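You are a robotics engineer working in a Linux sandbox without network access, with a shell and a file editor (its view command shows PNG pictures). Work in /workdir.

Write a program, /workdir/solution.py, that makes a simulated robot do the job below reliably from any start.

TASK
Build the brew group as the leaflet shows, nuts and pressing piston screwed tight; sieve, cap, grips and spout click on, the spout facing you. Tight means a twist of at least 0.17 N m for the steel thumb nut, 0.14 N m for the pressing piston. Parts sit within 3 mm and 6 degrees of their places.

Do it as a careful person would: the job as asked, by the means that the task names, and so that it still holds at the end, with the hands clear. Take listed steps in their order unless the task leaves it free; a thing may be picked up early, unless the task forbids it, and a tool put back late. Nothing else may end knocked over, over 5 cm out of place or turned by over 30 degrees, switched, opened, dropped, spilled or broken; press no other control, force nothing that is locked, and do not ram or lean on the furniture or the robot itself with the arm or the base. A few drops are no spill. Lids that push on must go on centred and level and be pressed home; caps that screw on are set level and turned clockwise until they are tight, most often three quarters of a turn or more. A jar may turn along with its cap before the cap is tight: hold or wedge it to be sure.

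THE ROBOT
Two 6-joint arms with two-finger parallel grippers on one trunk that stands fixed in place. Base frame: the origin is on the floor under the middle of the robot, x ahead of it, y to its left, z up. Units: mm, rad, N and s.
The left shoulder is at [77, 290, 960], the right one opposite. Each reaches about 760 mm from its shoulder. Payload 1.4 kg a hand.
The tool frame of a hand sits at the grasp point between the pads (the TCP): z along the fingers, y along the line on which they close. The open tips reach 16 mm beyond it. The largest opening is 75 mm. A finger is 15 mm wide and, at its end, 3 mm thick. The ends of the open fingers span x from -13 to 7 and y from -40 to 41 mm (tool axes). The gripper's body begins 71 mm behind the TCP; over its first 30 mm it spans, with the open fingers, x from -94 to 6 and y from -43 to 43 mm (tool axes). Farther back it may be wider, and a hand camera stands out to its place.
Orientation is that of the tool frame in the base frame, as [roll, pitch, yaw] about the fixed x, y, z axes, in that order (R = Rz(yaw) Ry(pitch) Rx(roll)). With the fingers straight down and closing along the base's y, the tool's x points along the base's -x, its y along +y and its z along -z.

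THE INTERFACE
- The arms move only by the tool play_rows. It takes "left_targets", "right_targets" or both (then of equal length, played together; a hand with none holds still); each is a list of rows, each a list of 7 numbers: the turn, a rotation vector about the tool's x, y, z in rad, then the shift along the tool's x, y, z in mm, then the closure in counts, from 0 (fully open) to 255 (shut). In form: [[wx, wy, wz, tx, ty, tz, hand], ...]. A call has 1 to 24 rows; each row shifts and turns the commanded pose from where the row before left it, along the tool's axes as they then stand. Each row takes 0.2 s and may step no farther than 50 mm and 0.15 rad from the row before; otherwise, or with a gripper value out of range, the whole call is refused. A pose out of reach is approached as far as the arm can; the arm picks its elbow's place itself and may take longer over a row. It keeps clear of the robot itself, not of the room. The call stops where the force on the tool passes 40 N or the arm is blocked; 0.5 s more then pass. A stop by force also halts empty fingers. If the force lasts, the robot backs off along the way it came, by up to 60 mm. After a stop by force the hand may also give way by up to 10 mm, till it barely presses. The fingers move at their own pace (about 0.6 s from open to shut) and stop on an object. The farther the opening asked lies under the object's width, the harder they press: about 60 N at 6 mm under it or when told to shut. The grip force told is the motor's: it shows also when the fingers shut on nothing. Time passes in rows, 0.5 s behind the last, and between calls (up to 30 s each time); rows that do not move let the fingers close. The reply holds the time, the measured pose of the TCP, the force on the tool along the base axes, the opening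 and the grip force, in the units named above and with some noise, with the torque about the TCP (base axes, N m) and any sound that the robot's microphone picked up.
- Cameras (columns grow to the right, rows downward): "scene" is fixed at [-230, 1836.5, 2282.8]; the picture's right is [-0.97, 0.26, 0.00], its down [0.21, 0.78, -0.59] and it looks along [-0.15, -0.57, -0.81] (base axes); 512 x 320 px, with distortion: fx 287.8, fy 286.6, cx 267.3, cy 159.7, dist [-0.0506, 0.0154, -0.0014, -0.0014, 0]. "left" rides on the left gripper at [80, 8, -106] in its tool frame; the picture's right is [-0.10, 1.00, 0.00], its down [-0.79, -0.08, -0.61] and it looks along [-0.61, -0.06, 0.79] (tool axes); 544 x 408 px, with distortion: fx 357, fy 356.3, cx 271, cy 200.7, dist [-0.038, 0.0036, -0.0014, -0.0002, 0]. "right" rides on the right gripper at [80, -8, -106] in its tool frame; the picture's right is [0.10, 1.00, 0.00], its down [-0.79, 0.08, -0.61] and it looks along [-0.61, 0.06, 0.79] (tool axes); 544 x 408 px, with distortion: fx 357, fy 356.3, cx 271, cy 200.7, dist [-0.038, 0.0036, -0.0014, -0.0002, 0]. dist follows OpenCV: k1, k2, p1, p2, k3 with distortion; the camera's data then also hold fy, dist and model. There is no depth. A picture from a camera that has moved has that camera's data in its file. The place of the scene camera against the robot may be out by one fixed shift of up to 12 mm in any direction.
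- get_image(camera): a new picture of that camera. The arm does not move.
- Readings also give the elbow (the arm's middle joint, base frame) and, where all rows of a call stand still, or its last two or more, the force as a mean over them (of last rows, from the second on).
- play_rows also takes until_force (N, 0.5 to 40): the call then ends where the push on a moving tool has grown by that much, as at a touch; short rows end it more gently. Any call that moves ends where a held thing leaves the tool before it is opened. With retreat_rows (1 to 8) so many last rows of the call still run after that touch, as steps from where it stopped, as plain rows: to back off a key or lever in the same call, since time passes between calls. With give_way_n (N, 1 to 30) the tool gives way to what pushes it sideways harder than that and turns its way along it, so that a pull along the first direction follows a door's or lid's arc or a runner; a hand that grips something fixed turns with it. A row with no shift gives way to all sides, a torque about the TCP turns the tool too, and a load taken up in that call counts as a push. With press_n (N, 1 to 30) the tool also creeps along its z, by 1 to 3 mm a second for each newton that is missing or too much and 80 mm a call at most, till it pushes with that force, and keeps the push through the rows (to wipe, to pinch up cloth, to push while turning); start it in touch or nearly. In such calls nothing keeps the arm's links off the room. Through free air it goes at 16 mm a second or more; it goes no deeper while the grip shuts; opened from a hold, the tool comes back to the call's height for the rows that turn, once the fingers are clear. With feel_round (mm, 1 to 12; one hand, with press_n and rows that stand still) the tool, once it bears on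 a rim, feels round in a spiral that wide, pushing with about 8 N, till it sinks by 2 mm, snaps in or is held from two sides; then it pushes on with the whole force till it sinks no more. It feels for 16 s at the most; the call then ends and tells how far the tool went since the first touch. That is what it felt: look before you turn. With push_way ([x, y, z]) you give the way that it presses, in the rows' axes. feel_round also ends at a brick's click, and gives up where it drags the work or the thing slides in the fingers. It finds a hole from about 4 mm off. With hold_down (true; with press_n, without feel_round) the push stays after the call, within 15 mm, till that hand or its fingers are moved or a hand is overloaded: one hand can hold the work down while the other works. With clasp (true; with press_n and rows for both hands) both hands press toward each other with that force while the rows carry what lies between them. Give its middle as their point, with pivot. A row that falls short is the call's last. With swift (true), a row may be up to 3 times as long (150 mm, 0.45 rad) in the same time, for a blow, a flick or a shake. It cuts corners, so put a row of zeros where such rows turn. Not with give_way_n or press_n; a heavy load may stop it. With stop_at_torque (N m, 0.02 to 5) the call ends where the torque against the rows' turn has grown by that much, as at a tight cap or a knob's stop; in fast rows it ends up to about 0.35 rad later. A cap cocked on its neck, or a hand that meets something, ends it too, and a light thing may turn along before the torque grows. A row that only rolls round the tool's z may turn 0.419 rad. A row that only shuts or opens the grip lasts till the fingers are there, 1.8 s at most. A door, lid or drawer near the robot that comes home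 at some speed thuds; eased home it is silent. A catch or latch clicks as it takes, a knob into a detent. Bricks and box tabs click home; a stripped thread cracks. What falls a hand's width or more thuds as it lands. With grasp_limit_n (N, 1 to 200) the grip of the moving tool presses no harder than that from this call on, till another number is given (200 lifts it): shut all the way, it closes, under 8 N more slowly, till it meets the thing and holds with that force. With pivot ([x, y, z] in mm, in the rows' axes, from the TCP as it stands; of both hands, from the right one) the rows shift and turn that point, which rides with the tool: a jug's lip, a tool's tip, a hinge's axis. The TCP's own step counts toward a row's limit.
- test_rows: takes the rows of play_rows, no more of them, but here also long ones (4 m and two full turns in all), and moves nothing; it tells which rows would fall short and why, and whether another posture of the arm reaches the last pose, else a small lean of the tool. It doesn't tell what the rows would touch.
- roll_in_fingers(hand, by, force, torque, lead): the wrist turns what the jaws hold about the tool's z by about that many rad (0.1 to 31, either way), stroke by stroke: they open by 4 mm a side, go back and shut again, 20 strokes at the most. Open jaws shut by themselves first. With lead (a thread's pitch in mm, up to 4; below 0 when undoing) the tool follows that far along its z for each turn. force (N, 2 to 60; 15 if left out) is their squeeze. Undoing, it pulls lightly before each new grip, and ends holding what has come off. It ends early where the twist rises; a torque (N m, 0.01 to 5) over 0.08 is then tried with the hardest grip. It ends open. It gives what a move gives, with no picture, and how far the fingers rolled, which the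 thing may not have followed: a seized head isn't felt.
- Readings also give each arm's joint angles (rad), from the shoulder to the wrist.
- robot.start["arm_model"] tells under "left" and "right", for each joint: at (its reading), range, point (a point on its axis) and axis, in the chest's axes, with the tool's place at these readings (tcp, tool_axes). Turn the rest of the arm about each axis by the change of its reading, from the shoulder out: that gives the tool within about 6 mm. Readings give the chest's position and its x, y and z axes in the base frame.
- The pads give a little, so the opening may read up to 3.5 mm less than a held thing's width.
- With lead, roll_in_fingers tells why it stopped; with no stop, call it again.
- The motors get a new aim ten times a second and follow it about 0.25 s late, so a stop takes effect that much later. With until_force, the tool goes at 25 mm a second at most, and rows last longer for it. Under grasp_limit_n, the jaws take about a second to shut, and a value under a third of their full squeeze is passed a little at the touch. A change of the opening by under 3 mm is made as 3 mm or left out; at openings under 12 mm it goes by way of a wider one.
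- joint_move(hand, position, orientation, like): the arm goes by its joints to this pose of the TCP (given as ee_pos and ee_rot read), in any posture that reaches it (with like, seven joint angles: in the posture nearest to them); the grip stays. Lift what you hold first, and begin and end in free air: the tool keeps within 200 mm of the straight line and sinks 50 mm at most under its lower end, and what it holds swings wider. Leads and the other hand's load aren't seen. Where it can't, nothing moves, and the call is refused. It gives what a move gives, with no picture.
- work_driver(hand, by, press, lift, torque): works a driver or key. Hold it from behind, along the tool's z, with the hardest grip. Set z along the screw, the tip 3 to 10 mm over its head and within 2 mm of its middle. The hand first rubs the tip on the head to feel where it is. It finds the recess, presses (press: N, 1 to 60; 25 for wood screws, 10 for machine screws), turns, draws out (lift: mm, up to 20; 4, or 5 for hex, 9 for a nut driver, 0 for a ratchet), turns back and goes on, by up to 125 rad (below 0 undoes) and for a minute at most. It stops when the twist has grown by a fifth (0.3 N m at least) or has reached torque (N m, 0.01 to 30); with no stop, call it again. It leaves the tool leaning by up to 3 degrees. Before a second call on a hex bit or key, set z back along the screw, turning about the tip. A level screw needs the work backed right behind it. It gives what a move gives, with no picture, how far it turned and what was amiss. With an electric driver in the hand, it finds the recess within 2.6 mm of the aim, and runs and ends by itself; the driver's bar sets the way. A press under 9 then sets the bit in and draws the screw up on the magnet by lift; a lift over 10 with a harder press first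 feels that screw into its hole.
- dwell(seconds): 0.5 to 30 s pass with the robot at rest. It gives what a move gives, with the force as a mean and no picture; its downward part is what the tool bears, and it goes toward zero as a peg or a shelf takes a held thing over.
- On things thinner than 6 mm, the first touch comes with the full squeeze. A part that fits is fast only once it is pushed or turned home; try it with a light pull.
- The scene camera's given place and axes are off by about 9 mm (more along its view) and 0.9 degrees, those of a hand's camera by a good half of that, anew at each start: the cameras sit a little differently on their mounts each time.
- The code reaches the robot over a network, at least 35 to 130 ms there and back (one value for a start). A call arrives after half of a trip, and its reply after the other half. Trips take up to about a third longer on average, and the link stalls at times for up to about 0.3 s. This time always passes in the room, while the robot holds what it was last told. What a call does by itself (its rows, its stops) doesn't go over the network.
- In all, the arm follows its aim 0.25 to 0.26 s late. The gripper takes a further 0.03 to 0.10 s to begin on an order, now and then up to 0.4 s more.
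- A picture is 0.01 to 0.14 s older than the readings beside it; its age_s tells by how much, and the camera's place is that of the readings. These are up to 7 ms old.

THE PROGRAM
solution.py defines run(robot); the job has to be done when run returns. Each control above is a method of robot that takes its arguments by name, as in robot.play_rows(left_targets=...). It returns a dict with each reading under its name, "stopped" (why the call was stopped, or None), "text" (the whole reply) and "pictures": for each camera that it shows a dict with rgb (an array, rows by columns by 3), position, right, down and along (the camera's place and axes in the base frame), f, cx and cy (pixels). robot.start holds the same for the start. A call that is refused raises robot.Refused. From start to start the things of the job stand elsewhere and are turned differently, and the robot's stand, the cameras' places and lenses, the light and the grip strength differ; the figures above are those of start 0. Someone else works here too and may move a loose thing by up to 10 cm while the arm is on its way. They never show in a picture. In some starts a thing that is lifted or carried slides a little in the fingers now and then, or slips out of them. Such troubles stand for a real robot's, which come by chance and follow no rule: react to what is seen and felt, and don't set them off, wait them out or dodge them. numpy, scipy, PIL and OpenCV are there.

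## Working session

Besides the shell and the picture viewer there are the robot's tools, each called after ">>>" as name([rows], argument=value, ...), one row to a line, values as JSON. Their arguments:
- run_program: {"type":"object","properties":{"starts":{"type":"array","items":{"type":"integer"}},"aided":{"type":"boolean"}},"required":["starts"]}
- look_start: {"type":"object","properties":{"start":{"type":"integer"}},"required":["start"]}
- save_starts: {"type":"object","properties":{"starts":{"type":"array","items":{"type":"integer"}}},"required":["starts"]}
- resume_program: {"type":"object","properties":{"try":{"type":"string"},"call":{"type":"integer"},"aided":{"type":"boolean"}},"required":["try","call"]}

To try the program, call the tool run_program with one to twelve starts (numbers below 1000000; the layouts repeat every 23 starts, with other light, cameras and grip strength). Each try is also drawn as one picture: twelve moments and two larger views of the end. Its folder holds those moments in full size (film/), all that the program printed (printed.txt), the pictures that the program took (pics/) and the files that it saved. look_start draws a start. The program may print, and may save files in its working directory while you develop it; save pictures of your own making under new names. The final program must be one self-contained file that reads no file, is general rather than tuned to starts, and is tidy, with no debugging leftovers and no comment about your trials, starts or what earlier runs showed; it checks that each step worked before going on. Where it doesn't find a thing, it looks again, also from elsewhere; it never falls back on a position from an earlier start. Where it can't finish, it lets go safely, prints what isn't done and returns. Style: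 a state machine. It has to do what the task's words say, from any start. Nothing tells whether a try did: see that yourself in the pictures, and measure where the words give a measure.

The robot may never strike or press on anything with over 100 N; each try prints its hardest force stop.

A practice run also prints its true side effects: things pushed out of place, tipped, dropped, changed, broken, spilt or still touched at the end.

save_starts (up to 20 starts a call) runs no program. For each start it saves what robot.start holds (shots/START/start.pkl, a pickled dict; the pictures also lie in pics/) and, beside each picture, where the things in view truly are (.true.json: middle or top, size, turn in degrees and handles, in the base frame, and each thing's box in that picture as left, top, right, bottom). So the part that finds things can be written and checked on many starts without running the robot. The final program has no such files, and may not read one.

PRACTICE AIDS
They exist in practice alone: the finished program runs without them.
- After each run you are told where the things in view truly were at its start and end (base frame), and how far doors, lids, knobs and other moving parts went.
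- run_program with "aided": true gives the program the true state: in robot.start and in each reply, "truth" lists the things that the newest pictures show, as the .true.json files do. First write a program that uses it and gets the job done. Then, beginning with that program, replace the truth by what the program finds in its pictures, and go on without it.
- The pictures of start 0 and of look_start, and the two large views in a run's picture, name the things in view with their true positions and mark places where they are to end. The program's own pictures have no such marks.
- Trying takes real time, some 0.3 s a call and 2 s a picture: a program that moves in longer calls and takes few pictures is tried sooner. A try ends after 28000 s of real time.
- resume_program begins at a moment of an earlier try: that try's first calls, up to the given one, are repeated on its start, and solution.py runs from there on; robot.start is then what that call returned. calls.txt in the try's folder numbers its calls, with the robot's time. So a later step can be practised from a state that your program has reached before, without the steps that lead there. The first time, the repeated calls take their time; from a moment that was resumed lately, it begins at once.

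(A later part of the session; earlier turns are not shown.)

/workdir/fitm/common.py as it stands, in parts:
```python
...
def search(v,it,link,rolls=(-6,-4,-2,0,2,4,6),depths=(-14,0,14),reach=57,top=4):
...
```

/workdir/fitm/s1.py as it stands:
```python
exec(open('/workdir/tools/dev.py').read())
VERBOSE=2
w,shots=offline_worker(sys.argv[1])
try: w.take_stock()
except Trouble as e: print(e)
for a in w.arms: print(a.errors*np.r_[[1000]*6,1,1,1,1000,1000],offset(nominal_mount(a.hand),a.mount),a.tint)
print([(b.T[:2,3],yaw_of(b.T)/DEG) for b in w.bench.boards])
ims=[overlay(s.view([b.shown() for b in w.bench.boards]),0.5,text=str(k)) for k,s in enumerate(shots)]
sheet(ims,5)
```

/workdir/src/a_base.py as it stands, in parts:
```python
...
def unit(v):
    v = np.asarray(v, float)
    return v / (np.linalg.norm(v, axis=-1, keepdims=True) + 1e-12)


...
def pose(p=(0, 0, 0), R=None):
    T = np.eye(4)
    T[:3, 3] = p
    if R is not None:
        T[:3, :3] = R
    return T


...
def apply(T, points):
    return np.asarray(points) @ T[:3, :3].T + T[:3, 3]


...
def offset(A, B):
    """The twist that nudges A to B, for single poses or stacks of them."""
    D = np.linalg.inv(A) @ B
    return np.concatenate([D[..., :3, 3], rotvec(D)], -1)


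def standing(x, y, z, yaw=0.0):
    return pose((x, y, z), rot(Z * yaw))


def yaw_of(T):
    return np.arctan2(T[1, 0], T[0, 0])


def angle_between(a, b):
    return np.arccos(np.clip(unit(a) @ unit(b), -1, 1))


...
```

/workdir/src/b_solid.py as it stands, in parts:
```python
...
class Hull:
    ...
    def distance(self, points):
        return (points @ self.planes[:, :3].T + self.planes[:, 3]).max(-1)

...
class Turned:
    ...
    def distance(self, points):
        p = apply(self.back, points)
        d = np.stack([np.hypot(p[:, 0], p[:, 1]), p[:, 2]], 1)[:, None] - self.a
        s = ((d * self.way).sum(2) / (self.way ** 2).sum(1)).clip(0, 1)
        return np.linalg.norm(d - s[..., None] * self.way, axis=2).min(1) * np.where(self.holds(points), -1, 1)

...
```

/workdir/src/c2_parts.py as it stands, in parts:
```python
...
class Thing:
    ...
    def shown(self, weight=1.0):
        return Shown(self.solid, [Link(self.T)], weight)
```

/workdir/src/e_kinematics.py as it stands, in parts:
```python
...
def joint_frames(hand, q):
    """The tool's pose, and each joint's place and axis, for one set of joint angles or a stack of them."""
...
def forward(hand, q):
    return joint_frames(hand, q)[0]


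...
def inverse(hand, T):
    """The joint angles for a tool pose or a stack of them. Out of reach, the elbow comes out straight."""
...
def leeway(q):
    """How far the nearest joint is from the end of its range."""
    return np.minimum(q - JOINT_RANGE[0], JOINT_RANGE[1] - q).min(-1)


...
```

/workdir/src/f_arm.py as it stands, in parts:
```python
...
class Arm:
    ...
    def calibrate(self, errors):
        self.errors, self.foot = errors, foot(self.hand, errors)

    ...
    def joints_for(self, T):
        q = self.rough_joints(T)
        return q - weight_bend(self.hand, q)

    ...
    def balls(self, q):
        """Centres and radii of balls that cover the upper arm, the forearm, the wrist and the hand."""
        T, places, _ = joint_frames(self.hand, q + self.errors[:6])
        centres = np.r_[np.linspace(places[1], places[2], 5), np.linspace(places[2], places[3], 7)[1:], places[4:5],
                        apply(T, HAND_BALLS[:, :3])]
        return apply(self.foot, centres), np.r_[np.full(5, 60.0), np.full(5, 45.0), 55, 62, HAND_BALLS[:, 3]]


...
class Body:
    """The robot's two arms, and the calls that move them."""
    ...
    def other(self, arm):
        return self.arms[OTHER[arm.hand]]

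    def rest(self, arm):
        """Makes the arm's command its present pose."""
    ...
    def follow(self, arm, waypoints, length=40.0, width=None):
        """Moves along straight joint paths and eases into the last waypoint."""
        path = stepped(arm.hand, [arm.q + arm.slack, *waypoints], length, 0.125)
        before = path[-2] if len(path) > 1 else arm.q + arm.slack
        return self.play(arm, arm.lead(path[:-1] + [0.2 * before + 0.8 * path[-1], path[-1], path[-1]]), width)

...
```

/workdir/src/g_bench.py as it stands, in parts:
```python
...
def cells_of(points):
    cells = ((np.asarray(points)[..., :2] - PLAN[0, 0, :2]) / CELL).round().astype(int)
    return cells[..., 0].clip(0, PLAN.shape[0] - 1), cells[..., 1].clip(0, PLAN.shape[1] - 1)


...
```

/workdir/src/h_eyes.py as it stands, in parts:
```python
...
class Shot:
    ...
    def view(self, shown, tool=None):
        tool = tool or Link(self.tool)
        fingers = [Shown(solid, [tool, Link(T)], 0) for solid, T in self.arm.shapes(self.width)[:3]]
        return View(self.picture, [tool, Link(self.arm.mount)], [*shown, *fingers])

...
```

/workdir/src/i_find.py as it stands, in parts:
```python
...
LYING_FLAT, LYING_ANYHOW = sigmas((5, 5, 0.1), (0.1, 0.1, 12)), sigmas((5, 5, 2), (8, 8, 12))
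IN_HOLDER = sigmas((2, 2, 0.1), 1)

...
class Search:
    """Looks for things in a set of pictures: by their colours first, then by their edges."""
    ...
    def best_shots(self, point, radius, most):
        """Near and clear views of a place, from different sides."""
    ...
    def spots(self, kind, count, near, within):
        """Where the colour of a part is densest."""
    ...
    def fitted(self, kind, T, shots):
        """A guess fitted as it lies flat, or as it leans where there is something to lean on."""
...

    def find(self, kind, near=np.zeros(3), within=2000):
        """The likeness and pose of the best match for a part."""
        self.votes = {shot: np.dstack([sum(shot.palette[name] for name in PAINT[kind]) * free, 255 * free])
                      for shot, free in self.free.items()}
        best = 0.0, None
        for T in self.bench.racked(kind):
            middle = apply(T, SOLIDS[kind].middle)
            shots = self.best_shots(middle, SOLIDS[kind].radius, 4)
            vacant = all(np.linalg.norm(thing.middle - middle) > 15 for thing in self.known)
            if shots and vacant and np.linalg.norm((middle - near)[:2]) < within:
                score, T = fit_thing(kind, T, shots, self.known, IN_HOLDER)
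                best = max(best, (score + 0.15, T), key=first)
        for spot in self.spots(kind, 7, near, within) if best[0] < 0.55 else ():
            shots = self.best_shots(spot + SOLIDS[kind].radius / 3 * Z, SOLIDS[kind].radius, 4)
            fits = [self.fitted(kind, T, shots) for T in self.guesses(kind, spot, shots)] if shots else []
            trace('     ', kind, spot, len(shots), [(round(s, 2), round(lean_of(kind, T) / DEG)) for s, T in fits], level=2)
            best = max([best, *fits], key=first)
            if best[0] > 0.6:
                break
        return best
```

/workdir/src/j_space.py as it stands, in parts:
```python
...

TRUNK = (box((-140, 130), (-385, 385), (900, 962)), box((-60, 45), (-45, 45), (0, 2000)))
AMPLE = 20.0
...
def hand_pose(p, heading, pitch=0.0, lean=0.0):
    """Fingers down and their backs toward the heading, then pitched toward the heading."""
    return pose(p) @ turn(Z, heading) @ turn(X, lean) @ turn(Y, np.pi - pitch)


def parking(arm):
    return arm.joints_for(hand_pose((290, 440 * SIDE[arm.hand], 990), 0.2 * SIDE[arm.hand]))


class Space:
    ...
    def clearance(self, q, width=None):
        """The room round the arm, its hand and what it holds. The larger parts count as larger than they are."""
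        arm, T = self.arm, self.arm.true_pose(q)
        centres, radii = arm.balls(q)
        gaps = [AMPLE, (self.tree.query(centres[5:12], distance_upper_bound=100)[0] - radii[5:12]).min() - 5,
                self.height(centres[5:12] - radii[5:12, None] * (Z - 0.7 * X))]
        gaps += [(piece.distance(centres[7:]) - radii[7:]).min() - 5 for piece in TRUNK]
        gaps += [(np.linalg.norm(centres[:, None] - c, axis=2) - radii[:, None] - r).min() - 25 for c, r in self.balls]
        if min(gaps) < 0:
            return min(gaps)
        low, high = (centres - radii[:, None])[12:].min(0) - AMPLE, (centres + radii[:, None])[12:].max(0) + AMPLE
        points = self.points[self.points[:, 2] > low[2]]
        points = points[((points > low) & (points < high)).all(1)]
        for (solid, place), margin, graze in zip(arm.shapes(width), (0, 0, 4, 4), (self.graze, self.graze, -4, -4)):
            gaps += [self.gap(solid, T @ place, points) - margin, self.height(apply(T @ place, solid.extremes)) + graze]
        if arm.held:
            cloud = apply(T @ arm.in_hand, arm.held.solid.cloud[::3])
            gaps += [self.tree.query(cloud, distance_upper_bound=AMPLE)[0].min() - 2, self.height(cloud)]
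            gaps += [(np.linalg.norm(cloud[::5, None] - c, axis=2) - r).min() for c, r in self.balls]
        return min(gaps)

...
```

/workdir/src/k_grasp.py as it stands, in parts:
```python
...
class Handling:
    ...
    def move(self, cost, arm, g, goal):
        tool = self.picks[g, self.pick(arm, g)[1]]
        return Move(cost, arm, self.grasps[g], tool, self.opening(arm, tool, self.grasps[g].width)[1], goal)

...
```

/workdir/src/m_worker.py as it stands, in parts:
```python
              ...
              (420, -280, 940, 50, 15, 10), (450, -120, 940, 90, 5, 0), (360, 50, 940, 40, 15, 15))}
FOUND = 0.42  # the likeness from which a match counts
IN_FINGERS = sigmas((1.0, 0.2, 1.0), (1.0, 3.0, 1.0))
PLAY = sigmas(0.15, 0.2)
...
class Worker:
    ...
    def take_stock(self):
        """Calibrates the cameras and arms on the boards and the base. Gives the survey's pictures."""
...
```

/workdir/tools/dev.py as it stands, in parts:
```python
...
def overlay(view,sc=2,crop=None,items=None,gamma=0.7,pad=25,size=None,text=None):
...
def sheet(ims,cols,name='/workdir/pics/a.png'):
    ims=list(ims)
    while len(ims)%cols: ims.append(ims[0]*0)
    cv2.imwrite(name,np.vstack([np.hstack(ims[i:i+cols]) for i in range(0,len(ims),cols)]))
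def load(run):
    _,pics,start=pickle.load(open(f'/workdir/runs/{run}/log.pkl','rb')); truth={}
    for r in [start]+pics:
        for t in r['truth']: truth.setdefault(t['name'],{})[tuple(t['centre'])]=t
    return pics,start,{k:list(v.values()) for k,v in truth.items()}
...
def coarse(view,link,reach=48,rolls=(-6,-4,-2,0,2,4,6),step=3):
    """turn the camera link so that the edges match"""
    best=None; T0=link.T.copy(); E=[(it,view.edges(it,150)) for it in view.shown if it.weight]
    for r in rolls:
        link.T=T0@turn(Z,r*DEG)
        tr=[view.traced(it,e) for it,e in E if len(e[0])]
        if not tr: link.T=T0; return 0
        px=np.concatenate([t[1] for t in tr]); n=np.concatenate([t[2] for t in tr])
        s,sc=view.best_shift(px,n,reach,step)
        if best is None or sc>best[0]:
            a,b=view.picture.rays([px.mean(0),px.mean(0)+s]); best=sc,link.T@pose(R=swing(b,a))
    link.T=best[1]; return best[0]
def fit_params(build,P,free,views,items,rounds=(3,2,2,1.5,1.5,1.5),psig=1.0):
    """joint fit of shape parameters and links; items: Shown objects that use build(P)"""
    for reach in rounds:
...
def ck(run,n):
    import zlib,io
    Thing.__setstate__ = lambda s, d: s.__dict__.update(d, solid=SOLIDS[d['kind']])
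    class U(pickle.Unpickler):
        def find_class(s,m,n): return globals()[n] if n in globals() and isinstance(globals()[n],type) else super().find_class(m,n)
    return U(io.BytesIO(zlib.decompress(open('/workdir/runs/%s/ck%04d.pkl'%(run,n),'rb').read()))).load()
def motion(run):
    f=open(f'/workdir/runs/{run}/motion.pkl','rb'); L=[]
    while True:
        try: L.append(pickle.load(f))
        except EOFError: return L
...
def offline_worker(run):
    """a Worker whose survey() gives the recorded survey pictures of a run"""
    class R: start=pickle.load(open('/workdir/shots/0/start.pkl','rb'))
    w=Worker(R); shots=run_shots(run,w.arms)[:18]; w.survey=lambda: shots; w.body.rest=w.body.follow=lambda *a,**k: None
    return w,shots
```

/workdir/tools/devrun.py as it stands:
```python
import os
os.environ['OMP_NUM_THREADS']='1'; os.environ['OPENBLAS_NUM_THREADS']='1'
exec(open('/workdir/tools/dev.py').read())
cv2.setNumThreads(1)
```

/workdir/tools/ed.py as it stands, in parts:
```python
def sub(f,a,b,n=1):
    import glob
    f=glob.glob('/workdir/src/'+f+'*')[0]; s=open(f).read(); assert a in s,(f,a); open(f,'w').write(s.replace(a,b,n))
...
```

```bash
cd /workdir; cat > fitm/s2.py <<'E'
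exec(open('/workdir/tools/dev.py').read())
L=motion('018_start17'); r=[x for x in L if x[0]==141][0]
j=ck('018_start17',140); a=j.move.arm
for k,q in enumerate(r[4]):
    c,rr=a.balls(q); T,P,_=joint_frames('left',q)
    print(k+1,q.round(2),T[:3,3].round(),'elbow',P[2].round(),'wrist',P[3].round(),P[4].round(),[(p.distance(c[5:])-rr[5:]).round().astype(int).tolist() for p in TRUNK][0])
print(r[5])
E
python3 fitm/s2.py; grep -h "would meet" runs/*/out.txt runs/*/printed.txt | cut -c1-250 | head -8; ls exp
```

```text
1 [ 0.12  0.06  2.68 -0.26 -0.1  -0.04] [361. 320. 806.] elbow [  96.  304. 1223.] wrist [ 246.  322. 1021.] [292. 327. 963.] [186, 152, 118, 84, 50, 60, 98, 141, 145, 181, 53, 104]
2 [-0.04  0.09  2.67 -0.25 -0.01  0.09] [359. 283. 800.] elbow [ 103.  298. 1223.] wrist [ 251.  293. 1019.] [295. 291. 960.] [185, 151, 117, 82, 50, 64, 101, 143, 146, 180, 52, 105]
3 [-0.19  0.11  2.66 -0.24  0.08  0.21] [354. 248. 795.] elbow [ 108.  291. 1222.] wrist [ 251.  263. 1017.] [293. 255. 956.] [184, 150, 115, 81, 51, 64, 99, 140, 142, 176, 48, 101]
4 [-0.34  0.13  2.65 -0.23  0.17  0.33] [345. 214. 791.] elbow [ 111.  282. 1222.] wrist [ 246.  234. 1014.] [285. 220. 953.] [183, 148, 113, 78, 47, 59, 91, 132, 134, 167, 39, 93]
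5 [-0.5   0.15  2.64 -0.21  0.26  0.46] [332. 181. 788.] elbow [ 113.  271. 1221.] wrist [ 237.  204. 1012.] [272. 186. 949.] [182, 146, 111, 76, 41, 50, 78, 119, 122, 155, 32, 80]
6 [-0.65  0.18  2.63 -0.2   0.35  0.58] [317. 150. 785.] elbow [ 113.  260. 1220.] wrist [ 223.  176. 1009.] [253. 154. 945.] [180, 145, 109, 74, 38, 36, 60, 102, 105, 140, 38, 64]
7 [-0.8   0.2   2.61 -0.19  0.45  0.7 ] [298. 120. 784.] elbow [ 110.  248. 1219.] wrist [ 205.  151. 1006.] [230. 125. 941.] [178, 143, 107, 71, 35, 18, 36, 79, 84, 121, 45, 43]
8 [-0.92  0.22  2.61 -0.18  0.52  0.8 ] [281.  98. 783.] elbow [ 107.  238. 1218.] wrist [ 187.  132. 1004.] [208. 104. 938.] [177, 141, 105, 69, 33, 0, 15, 59, 65, 105, 51, 26]
9 [-0.95  0.22  2.6  -0.17  0.54  0.83] [277.  93. 783.] elbow [ 105.  236. 1217.] wrist [ 182.  128. 1003.] [202.  99. 938.] [177, 140, 104, 68, 32, -5, 9, 53, 60, 100, 53, 27]
10 [-0.95  0.22  2.6  -0.17  0.54  0.83] [277.  93. 783.] elbow [ 105.  236. 1217.] wrist [ 182.  128. 1003.] [202.  99. 938.] [177, 140, 104, 68, 32, -5, 9, 53, 60, 100, 53, 27]
[-0.6   0.15  2.66 -0.23  0.32  0.52]
  94    ! left 209.6 None ['left hand out of reach, approached as far as the arm can: row 15 (row 15: the arm would meet the other arm; short by 15.0 mm and 0.07 rad)']
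 112    ! left 261.2 None ['left hand out of reach, approached as far as the arm can: row 7 (row 7: the arm would meet the other arm; short by 14.0 mm and 0.052 rad)']
 141    ! left 310.2 None ["left hand out of reach, approached as far as the arm can: row 6 (row 6: the arm would meet the robot's body; short by 10.0 mm and 0.0 rad)"]
!! left None ["left hand out of reach, approached as far as the arm can: row 14 (row 14: the arm would meet the robot's body; short by 9.0 mm and 0.0 rad)"]
!! right None ["right hand out of reach, approached as far as the arm can: row 1 (row 1: the arm would meet the robot's body; short by 20.0 mm and 0.0 rad)"]
!! right None ['right hand out of reach, approached as far as the arm can: row 5 (row 5: the arm would meet the other arm; short by 5.0 mm and 0.105 rad)']
!! right None ["right hand out of reach, approached as far as the arm can: row 15 (row 15: the arm would meet the robot's body; short by 3.0 mm and 0.07 rad)"]
!! right None ["right hand out of reach, approached as far as the arm can: row 11 (row 11: the arm would meet the robot's body; short by 24.0 mm and 0.0 rad)"]
__pycache__
kin.py
lib0.py
```

View /workdir/runs/018_start17/film.png

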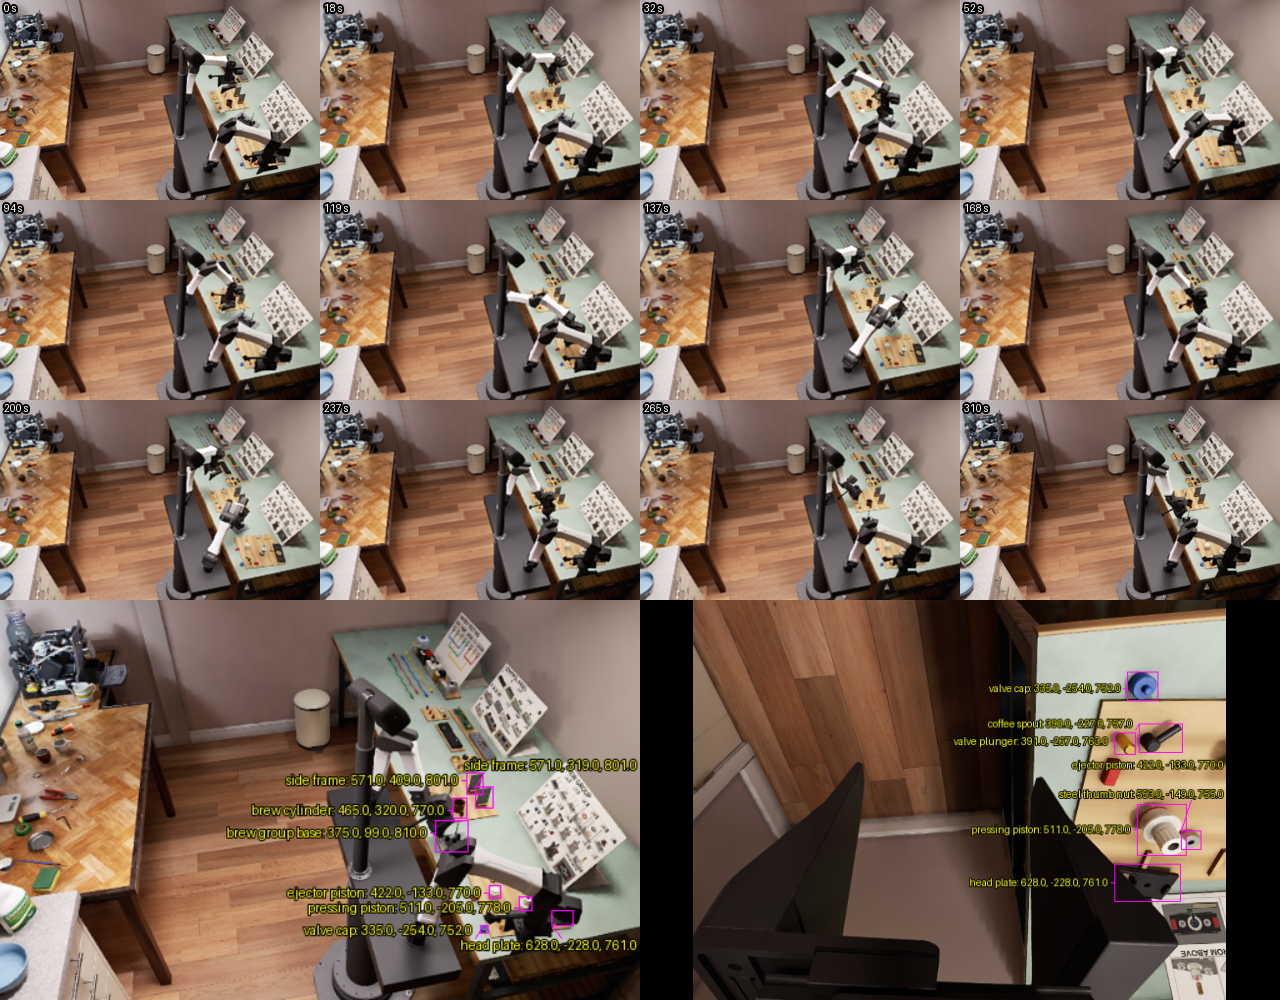

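```bash
cd /workdir; cat > solution.py <<'E'
exec(open('/workdir/tools/devrun.py').read())
def run(robot):
    sys.stdout=open('out.txt','w',buffering=1); body=Body(robot); L,R=body.arms.values(); out=[]; rng=np.random.default_rng(1)
    for a in (L,R): body.rest(a); body.follow(a,[parking(a)])
    def probe(a,A,B,tag):
        P=np.array([forward(a.hand,a.aim),A,B]); rows=[[*s[3:],*s[:3],0] for s in offset(P[:-1],P[1:]).tolist()]
        try: t=robot.test_rows(**{a.hand+'_targets':rows})['text']
        except robot.Refused as e: t='REF '+str(e)
        out.append((tag,a.hand,A,B,body.other(a).q,t))
    t0=time.time()
    for pitch in (30,42,52):
        for y in (-30,20,100,200):
            probe(L,hand_pose((450,y,775),0,pitch*DEG),hand_pose((200,y,775),0,pitch*DEG),'pin')
    for y in (-100,0,100): probe(R,hand_pose((430,y,775),0,42*DEG),hand_pose((200,y,775),0,42*DEG),'pin')
    n=0
    while n<110 and time.time()-t0<150:
        h,p,z,y=rng.uniform(-100,100)*DEG,rng.uniform(-15,50)*DEG,rng.uniform(760,1000),rng.uniform(-60,520)
        A,B=hand_pose((420,y,z),h,p),hand_pose((150,y,z),h,p); qs=inverse('left',np.array([pose(s*(B-A)[:3,3])@A for s in np.linspace(0,0.7,6)]))
        if leeway(qs).min()>0.05: probe(L,A,B,'gen'); n+=1
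    print(time.time()-t0)
    body.follow(R,[R.joints_for(hand_pose((380,0,950),0.7,0.3))]); n=0
    while n<50 and time.time()-t0<240:
        h,p,z,x=rng.uniform(-150,40)*DEG,rng.uniform(-15,50)*DEG,rng.uniform(780,1000),rng.uniform(330,520)
        A,B=hand_pose((x,380,z),h,p),hand_pose((x,0,z),h,p); qs=inverse('left',np.array([pose(s*(B-A)[:3,3])@A for s in np.linspace(0,0.8,6)]))
        if leeway(qs).min()>0.05: probe(L,A,B,'arm'); n+=1
    print(time.time()-t0); pickle.dump(out,open('probe.pkl','wb'))
E
```

```text
(no output)
```

>>> run_program(starts=[17], aided=true)

```text
start 17: the program ran to its end; ended at 20 s after 180 calls; force stops 0; side effects: none; picture: runs/019_start17/film.png
truly, at the start (base frame, mm): brew group base middle [526.0, 109.0, 810.0], turned -59.0 degrees; ejector piston middle [371.0, 231.0, 762.0], turned -91.0 degrees; locking pin middle [385.0, 356.0, 755.0], turned -91.0 degrees; piston ring middle [376.0, 421.0, 758.0], turned -91.0 degrees; brew cylinder middle [465.0, 320.0, 770.0], turned -91.0 degrees; long spring middle [466.0, 415.0, 777.0], turned -91.0 degrees; side frame middle [571.0, 409.0, 801.0], turned -91.0 degrees; long spring middle [467.0, 475.0, 777.0], turned -91.0 degrees; side frame middle [570.0, 319.0, 801.0], turned -91.0 degrees; head plate middle [628.0, -228.0, 761.0], turned 77.0 degrees; valve plunger middle [391.0, -267.0, 763.0], turned 94.0 degrees; coffee sieve middle [377.0, 491.0, 758.0], turned -91.0 degrees; steel thumb nut middle [548.0, -68.0, 755.0], turned 90.0 degrees; steel thumb nut middle [553.0, -149.0, 755.0], turned 164.0 degrees; pressing piston middle [511.0, -205.0, 778.0], turned -95.0 degrees; valve cap middle [335.0, -254.0, 752.0], turned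 5.0 degrees
truly, at the end (base frame, mm): brew group base middle [526.0, 109.0, 810.0], turned -59.0 degrees; ejector piston middle [371.0, 231.0, 762.0], turned -91.0 degrees; locking pin middle [385.0, 356.0, 755.0], turned -91.0 degrees; piston ring middle [376.0, 421.0, 758.0], turned -91.0 degrees; brew cylinder middle [465.0, 320.0, 770.0], turned -91.0 degrees; long spring middle [466.0, 415.0, 777.0], turned -91.0 degrees; side frame middle [571.0, 409.0, 801.0], turned -91.0 degrees; long spring middle [467.0, 475.0, 777.0], turned -91.0 degrees; side frame middle [570.0, 319.0, 801.0], turned -91.0 degrees; head plate middle [628.0, -228.0, 761.0], turned 77.0 degrees; coffee sieve middle [377.0, 491.0, 758.0], turned -91.0 degrees; steel thumb nut middle [548.0, -68.0, 755.0], turned 90.0 degrees; steel thumb nut middle [553.0, -149.0, 755.0], turned 164.0 degrees; pressing piston middle [511.0, -205.0, 778.0], turned -95.0 degrees; valve cap middle [335.0, -254.0, 752.0], turned 5.0 degrees; coffee spout middle [390.0, -227.0, 757.0], turned -142.0 degrees
```

```bash
cd /workdir; cat runs/019_start17/out.txt; python3 - <<'E'
exec(open('/workdir/tools/dev.py').read())
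import re
P=pickle.load(open('runs/019_start17/probe.pkl','rb'))
print(P[0][-1][:500]); print(len(P))
for tag,h,A,B,q,t in P[:15]:
    m=re.search(r'row (\d): ([^;]*); short by ([\d.]+)',t); print(h,A[1,3].round(),round(angle_between(A[:3,2],-Z)/DEG),m and (m[1],m[2][-20:],B[0,3]+float(m[3])))
E
```

```text
40.13502359390259
62.89095497131348
left hand would fall short: row 2 (row 2: the arm would meet the robot's body; short by 113.0 mm and 0.0 rad; no clear posture reaches the last pose from here; it does with the tool turned by [0.0, 0.524, 0.0] rad about the base axes)
175
left -30.0 30 ('2', "eet the robot's body", 313.0)
left 20.0 30 ('2', "eet the robot's body", 316.0)
left 100.0 30 ('2', "eet the robot's body", 315.0)
left 200.0 30 ('2', "eet the robot's body", 316.0)
left -30.0 42 ('2', "eet the robot's body", 320.0)
left 20.0 42 ('2', "eet the robot's body", 322.0)
left 100.0 42 ('2', "eet the robot's body", 323.0)
left 200.0 42 ('2', "eet the robot's body", 323.0)
left -30.0 52 ('2', "eet the robot's body", 322.0)
left 20.0 52 ('2', "eet the robot's body", 324.0)
left 100.0 52 ('2', "eet the robot's body", 323.0)
left 200.0 52 ('2', "eet the robot's body", 324.0)
right -100.0 42 ('2', "eet the robot's body", 323.0)
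right 0.0 42 ('2', "eet the robot's body", 321.0)
right 100.0 42 ('2', "eet the robot's body", 320.0)
```

```bash
cd /workdir; cat > fitm/trunk.py <<'E'
exec(open('/workdir/tools/dev.py').read())
import re
P=pickle.load(open('runs/019_start17/probe.pkl','rb')); st=pickle.load(open('/workdir/shots/0/start.pkl','rb')); Ar={h:Arm(h,st) for h in HANDS}
for a in Ar.values(): a.calibrate(np.zeros(11))
D=[];O=[]; c=collections.Counter()
for tag,h,A,B,q,t in P:
    m=re.search(r'row (\d): ([^;]*); short by ([\d.]+)',t); c[tag,m and (m[1],m[2][-25:])]+=1
    if m and m[1]=='2':
        T=pose(unit((A-B)[:3,3])*float(m[3]))@B
        if 'body' in m[2]: D.append((h,T))
        if 'other arm' in m[2]: O.append((T,q))
print(c)
if __name__=='__main__':
  rows=[]
  for h,T in D:
    q=inverse(h,T); _,Pj,_=joint_frames(h,q); rows.append(np.r_[apply(T,[80,0,-106]),T[:3,3],Pj[4],Pj[3],apply(T,[-44,0,-75])].round())
  for r in sorted(rows,key=lambda r:r[2])[::2]: print(' | '.join(' '.join('%4d'%v for v in r[k:k+3]) for k in range(0,15,3)))
  for T,q in O:
    c1,r1=Ar['left'].balls(inverse('left',T)); c2,r2=Ar['right'].balls(q); G=np.linalg.norm(c1[:,None]-c2,axis=2)-r1[:,None]-r2; print(round(G.min()),np.unravel_index(G.argmin(),G.shape),end='; ')
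E
python3 fitm/trunk.py
```

```text
Counter({('gen', ('2', "uld meet the robot's body")): 76, ('arm', ('2', ' would meet the other arm')): 48, ('gen', None): 27, ('pin', ('2', "uld meet the robot's body")): 15, ('gen', ('2', 'nd (1 is at the shoulder)')): 7, ('arm', ('2', 'nd (1 is at the shoulder)')): 2})
 189  -30  777 |  322  -30  775 |  218  -30  912 |  203    2  977 |  290  -30  856
 190  100  777 |  323  100  775 |  219  100  912 |  190  136  970 |  291  100  856
 193   10  778 |  322   34  760 |  237   18  909 |  223   39  978 |  300   30  845
 190  -30  800 |  320  -30  775 |  241  -30  928 |  227   -4  996 |  303  -30  860
 193  100  800 |  323  100  775 |  244  100  928 |  218  128  991 |  306  100  860
 193 -100  800 |  323 -100  775 |  244 -100  928 |  218 -128  991 |  306 -100  860
 190  100  800 |  320  100  775 |  241  100  928 |  231   77  997 |  303  100  860
  82  485  809 |  214  490  795 |  123  486  941 |  115  461 1010 |  189  489  878
 189   99  819 |  298   36  776 |  249   65  938 |  224   96 1001 |  293   39  862
 191  -30  827 |  313  -30  775 |  268  -30  941 |  256  -12 1012 |  314  -30  862
 193  100  827 |  315  100  775 |  270  100  941 |  249  120 1009 |  316  100  862
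 177  100  842 |  238  -13  806 |  207   45  965 |  185   84 1024 |  233   -4  892
 193  193  850 |  311  164  798 |  269  174  964 |  238  193 1029 |  312  163  884
 190  -31  860 |  320  -48  836 |  241  -37  988 |  224   -7 1054 |  302  -45  921
 189  166  866 |  311  114  857 |  222  152  999 |  181  189 1049 |  285  125  940
 124  383  869 |  251  386  831 |  189  385  991 |  156  363 1054 |  242  386  917
 124  274  871 |  229  203  833 |  177  238  993 |  138  259 1053 |  222  208  919
 206  380  876 |  228  288  782 |  233  269  953 |  228  270 1027 |  236  256  863
  94   75  879 |  188   58  786 |  205   55  957 |  202   61 1031 |  219   52  867
 164   93  887 |  222  164  792 |  237  182  962 |  236  183 1036 |  244  191  872
 126  328  892 |  242  292  839 |  200  305 1005 |  165  304 1071 |  243  292  926
 195  187  897 |  224   92  809 |  227   82  981 |  219   92 1053 |  232   65  891
 218  483  900 |  223  424  782 |  229  350  937 |  227  350 1011 |  228  367  847
 132   40  903 |  183   62  782 |  256   92  935 |  260   88 1009 |  238   85  846
 173   13  907 |  221  106  826 |  220  105  998 |  225   99 1071 |  231  126  910
  86  357  911 |  202  332  851 |  169  339 1020 |  142  329 1088 |  208  331  938
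 226  325  917 |  225  251  806 |  224  197  969 |  226  196 1043 |  224  203  878
 113  520  920 |  201  452  847 |  190  461 1019 |  189  460 1093 |  214  442  933
 134  389  922 |  185  375  800 |  263  353  952 |  278  356 1024 |  243  358  863
 243  241  930 |  237  180  812 |  230  110  968 |  235  103 1042 |  231  125  878
 149   59  932 |  205   -3  829 |  230  -31  997 |  229  -29 1071 |  233  -34  906
 140  336  933 |  205  274  835 |  225  255 1005 |  220  257 1079 |  232  249  914
 108  186  942 |  193  232  852 |  206  239 1023 |  199  242 1096 |  220  247  933
 208   87  944 |  204  -24  870 |  204  -10 1042 |  195   10 1112 |  203  -40  956
  58  187  945 |  182  230  926 |  101  202 1075 |  100  206 1149 |  162  223 1010
 143  202  946 |  190  184  823 |  269  154  973 |  284  144 1045 |  248  162  884
 139  263  951 |  206  149  942 |  157  233 1084 |  113  263 1135 |  192  173 1024
 178  201  953 |  185  332  932 |  181  249 1082 |  202  240 1153 |  184  312 1016
 131  308  965 |  211  229  894 |  198  242 1065 |  176  251 1135 |  221  219  980
 197  142  967 |  207  205  850 |  218  272 1008 |  218  272 1082 |  216  259  918
 122  269  984 |  170  188  890 |  181  170 1061 |  174  178 1135 |  187  160  971
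 107  247 1006 |  199  204  920 |  206  201 1091 |  193  210 1164 |  223  193 1002
  78  152 1017 |  160  231  949 |  144  215 1120 |  143  216 1194 |  169  240 1035
 120  305 1029 |  182  298  912 |  251  289 1069 |  263  289 1142 |  237  291  979
 130  394 1038 |  166  358  915 |  225  298 1065 |  239  298 1138 |  209  314  977
 144  266 1064 |  162  332  950 |  178  391 1111 |  183  395 1184 |  176  382 1020
-50 (13, 13); -31 (13, 13); -38 (13, 13); -18 (11, 13); 29 (11, 13); -5 (13, 13); -18 (9, 13); 2 (10, 13); -8 (10, 13); 3 (11, 13); -8 (13, 13); -50 (13, 14); 2 (10, 13); -40 (13, 13); -41 (13, 13); 36 (11, 13); -51 (15, 14); -8 (11, 13); -13 (11, 13); -33 (15, 14); 1 (11, 13); -39 (13, 13); -20 (11, 13); -69 (13, 13); 25 (13, 14); 5 (11, 13); -3 (11, 13); -14 (11, 13); -24 (15, 13); -10 (9, 13); -22 (11, 13); -28 (8, 13); -11 (15, 14); -11 (11, 13); -43 (15, 13); -19 (13, 13); 7 (10, 13); -54 (13, 13); 15 (11, 13); 19 (11, 13); -12 (11, 13); -25 (8, 13); -38 (13, 13); -38 (13, 13); -24 (11, 13); 36 (11, 13); -44 (13, 14); -11 (13, 13); 
```

```bash
cd /workdir; cat > fitm/trunk2.py <<'E'
__name__='x'
exec(open('/workdir/fitm/trunk.py').read())
for fx,top in ((160,955),(165,965)):
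    bx=box((-140,fx),(-450,450),(0,top)); g=[]
    for h,T in D:
        c,r=Ar[h].balls(inverse(h,T)); g.append((bx.distance(c[7:])-r[7:]).min()-5)
    print(np.percentile(g,[0,10,50,75,90,100]).round(), np.round(g[4:8]))
for run in ['018_start16','018_start10','018_start17','017_start1']:
    j=ck(run,42); b=j.worker.bench; row=~b.foreign[:,cells_of(np.array([400,j.stand[1,3]]))[1]]; print(run,PLAN[row,0,0].min(),[x.T[:2,3].round() for x in b.boards])
E
python3 fitm/trunk2.py; cat src/l_drag.py; cat tools/ed.py
```

```text
Counter({('gen', ('2', "uld meet the robot's body")): 76, ('arm', ('2', ' would meet the other arm')): 48, ('gen', None): 27, ('pin', ('2', "uld meet the robot's body")): 15, ('gen', ('2', 'nd (1 is at the shoulder)')): 7, ('arm', ('2', 'nd (1 is at the shoulder)')): 2})
[-107.  -73.  -28.  -20.  -13.    2.] [-24. -22. -21. -21.]
[-117.  -83.  -33.  -25.  -18.   -3.] [-29. -27. -26. -26.]
018_start16 292.0 [array([491., 274.]), array([ 492., -276.])]
018_start10 292.0 [array([468., 281.]), array([ 498., -274.])]
018_start17 292.0 [array([482., 390.]), array([ 505., -170.])]
017_start1 292.0 [array([474., 338.]), array([ 492., -246.])]
# ---------------------------------------------------------------- sliding the base by its rods

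FRICTION_ARM = 68.0  # the mean lever of the friction under the base
BASE_RIM = np.array([(x, y, 0) for x in np.linspace(-92, 92, 9) for y in np.linspace(-62, 62, 7) if abs(x) == 92 or abs(y) == 62])


def dragged(T, side, pull):
    """Where the base comes to when one of its rods is pulled a straight way."""
    for _ in range(4):
        turned = side * ROD_X * (pull @ T[:3, 1]) / (ROD_X ** 2 + FRICTION_ARM ** 2)
        T = pose(pull / 4) @ T @ shift(side * ROD_X) @ turn(Z, turned / 4) @ shift(-side * ROD_X)
    return T


def base_error(T, goal, room):
    twist = offset(goal, T)
    crowding = (16 - on_plan(room, apply(T, BASE_RIM))).clip(0)
    return np.linalg.norm(twist * [1, 1, 0, 0, 0, 130]) + 0.3 * crowding.max() ** 2 + 0.5 * crowding.sum()


def pulls(T, goal, side, room, count=2):
    """A few pulls at one rod that bring the base nearer to its goal, and the poses after each."""
    found = []
    for _ in range(count):
        options = [length * np.array([np.cos(a), np.sin(a), 0]) for length in (42, 28, 17, 9, 4) for a in np.arange(0, 360, 15) * DEG]
        pull = min(options, key=lambda pull: base_error(dragged(T, side, pull), goal, room))
        if not found or base_error(dragged(T, side, pull), goal, room) < base_error(T, goal, room) - 3:
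            T = dragged(T, side, pull)
            found.append((pull, T))
    return found


def rod_grasp(arms, bench, base, side, way):
    """The cost, arm and tool pose for holding a rod all along some pulls."""
    start, spaces, moved = base.T, [], np.zeros(3)
    for pull, T in [(0, start)] + way:
        base.T, moved = T, moved + pull
        spaces.append((pose(moved), {arm: Space(arm, bench) for arm in arms}))
    base.T = start
    options = list(itertools.product((62, 72, 84), range(-90, 91, 15), (35, 45, 55)))
    tools = np.array([hand_pose(apply(start, (side * ROD_X, 0, z)), heading * DEG, pitch * DEG) @ shift(3, 0, -5) for z, heading, pitch in options])
    costs = np.concatenate([strain(arm, tools, [moved, 30 * Z]) + np.array(options)[:, 0] / 30 for arm in arms])

    def surcharge(k):
        arm, tool = arms[k // len(tools)], tools[k % len(tools)]
        gap = min(tightness(space[arm], move @ tool, -LIFT * tool[:3, 2], 36) for move, space in spaces)
        return 0.15 * max(12 - gap, 0) if gap > 3 else np.inf

    cost, k = cheapest(costs, surcharge, most=120)
    return None if k is None else (cost, arms[k // len(tools)], tools[k % len(tools)])


def sub(f,a,b,n=1):
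    import glob
    f=glob.glob('/workdir/src/'+f+'*')[0]; s=open(f).read(); assert a in s,(f,a); open(f,'w').write(s.replace(a,b,n))
def cut(f,a,b,new):
    """replace from the start of a up to the start of b (None = end of file)"""
    import glob
    f=glob.glob('/workdir/src/'+f+'*')[0]; s=open(f).read(); i=s.index(a); j=s.index(b,i+1) if b else len(s); open(f,'w').write(s[:i]+new+s[j:])
```

```bash
cd /workdir
python3 - <<'E'
exec(open('/workdir/tools/ed.py').read())
sub('j_','box((-140, 130), (-385, 385), (900, 962))','box((-140, 152), (-450, 450), (0, 958))')
sub('j_','.min() - 25 for c, r in self.balls]','.min() - 30 for c, r in self.balls]')
# thorough search
sub('i_','''    def find(self, kind, near=np.zeros(3), within=2000):
        """The likeness and pose of the best match for a part."""''','''    def find(self, kind, near=np.zeros(3), within=2000, thorough=False):
        """The likeness and pose of the best match for a part. A thorough search starts many fits round each guess."""''')
sub('i_','''self.spots(kind, 7, near, within) if''','''self.spots(kind, 3 if thorough else 7, near, within) if''')
sub('i_','''            fits = [self.fitted(kind, T, shots) for T in self.guesses(kind, spot, shots)] if shots else []
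''','''            guesses = self.guesses(kind, spot, shots) if shots else []
            if thorough:
                jolts = RANDOM.normal(0, [SOLIDS[kind].radius / 12] * 2 + [0, 7 * DEG], (12, 4))
                guesses = [pose(spot) @ standing(*jolt) @ pose(-spot) @ T for jolt, T in zip(jolts, itertools.cycle(guesses))]
            fits = [self.fitted(kind, T, shots) for T in guesses]
''')
sub('i_','''                break
        return best
''','''                break
        return best if thorough or best[0] > FOUND else max(best, self.find(kind, near, within, True), key=first)
''')
sub('m_','FOUND = 0.42  # the likeness from which a match counts\n','')
sub('i_','IN_HOLDER = ','FOUND = 0.42  # the likeness from which a match counts\nIN_HOLDER = ')
E
python3 fitm/s1.py 018_start1 | tail -5 | cut -c1-250
```

```text
   0       base [576.0, 284.0, 748.0] 4 [(-0.22, 0), (-0.24, 0), (-0.25, 0), (0.06, 0), (-0.23, 0), (0.08, 0), (-0.24, 0), (-0.23, 0), (-0.22, 0), (0.08, 0), (-0.24, 0), (0.07, 0)]
the base was not found
[ -2.74  36.74 -13.15 -20.04  10.01  12.28  -2.15  -0.24   1.58   1.08 -19.75] [ 0.92  1.63  8.14 -0.   -0.    0.  ] [-0.07 -0.07]
[ -5.01  14.75   6.64  17.38  15.57  48.98   2.13   0.22   1.87  -3.25 -24.82] [-4.11 -2.19 -5.99 -0.01  0.01 -0.  ] [-0.05 -0.06]
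[(array([474.81, 338.52]), -0.32285496606368785), (array([ 493.03, -246.09]), 2.9646084473219187)]
```

```bash
cd /workdir; cat > fitm/s3.py <<'E'
exec(open('/workdir/tools/dev.py').read())
w,shots=offline_worker('018_start1')
try: w.take_stock()
except Trouble as e: pass
S=Search(w.bench,shots,[]); S.find('base'); spot=np.array([560,60,740.]); sh=S.best_shots(spot+40*Z,SOLIDS['base'].radius,4)
print([shots.index(s) for s in sh],[(T[:3,3].round(),round(yaw_of(T)/DEG)) for T in S.guesses('base',spot,sh)])
sc,T=S.fitted('base',standing(570,60,740,-83*DEG),sh); print(sc,T[:3,3])
ims=[overlay(s.view([Thing('base',T).shown()]),0.6) for s in sh]+[cv2.resize(np.dstack([S.votes[s][...,0]]*2+[S.votes[s][...,1]//2]),(326,245))[::-1,::-1] for s in sh]
sheet(ims,4)
E
python3 fitm/s3.py
```

```text
[7, 17, 16, 4] [(array([557.,  61., 740.]), 85), (array([563.,  54., 740.]), -75)]
0.46150445681953645 [572.42  61.92 739.98]
```

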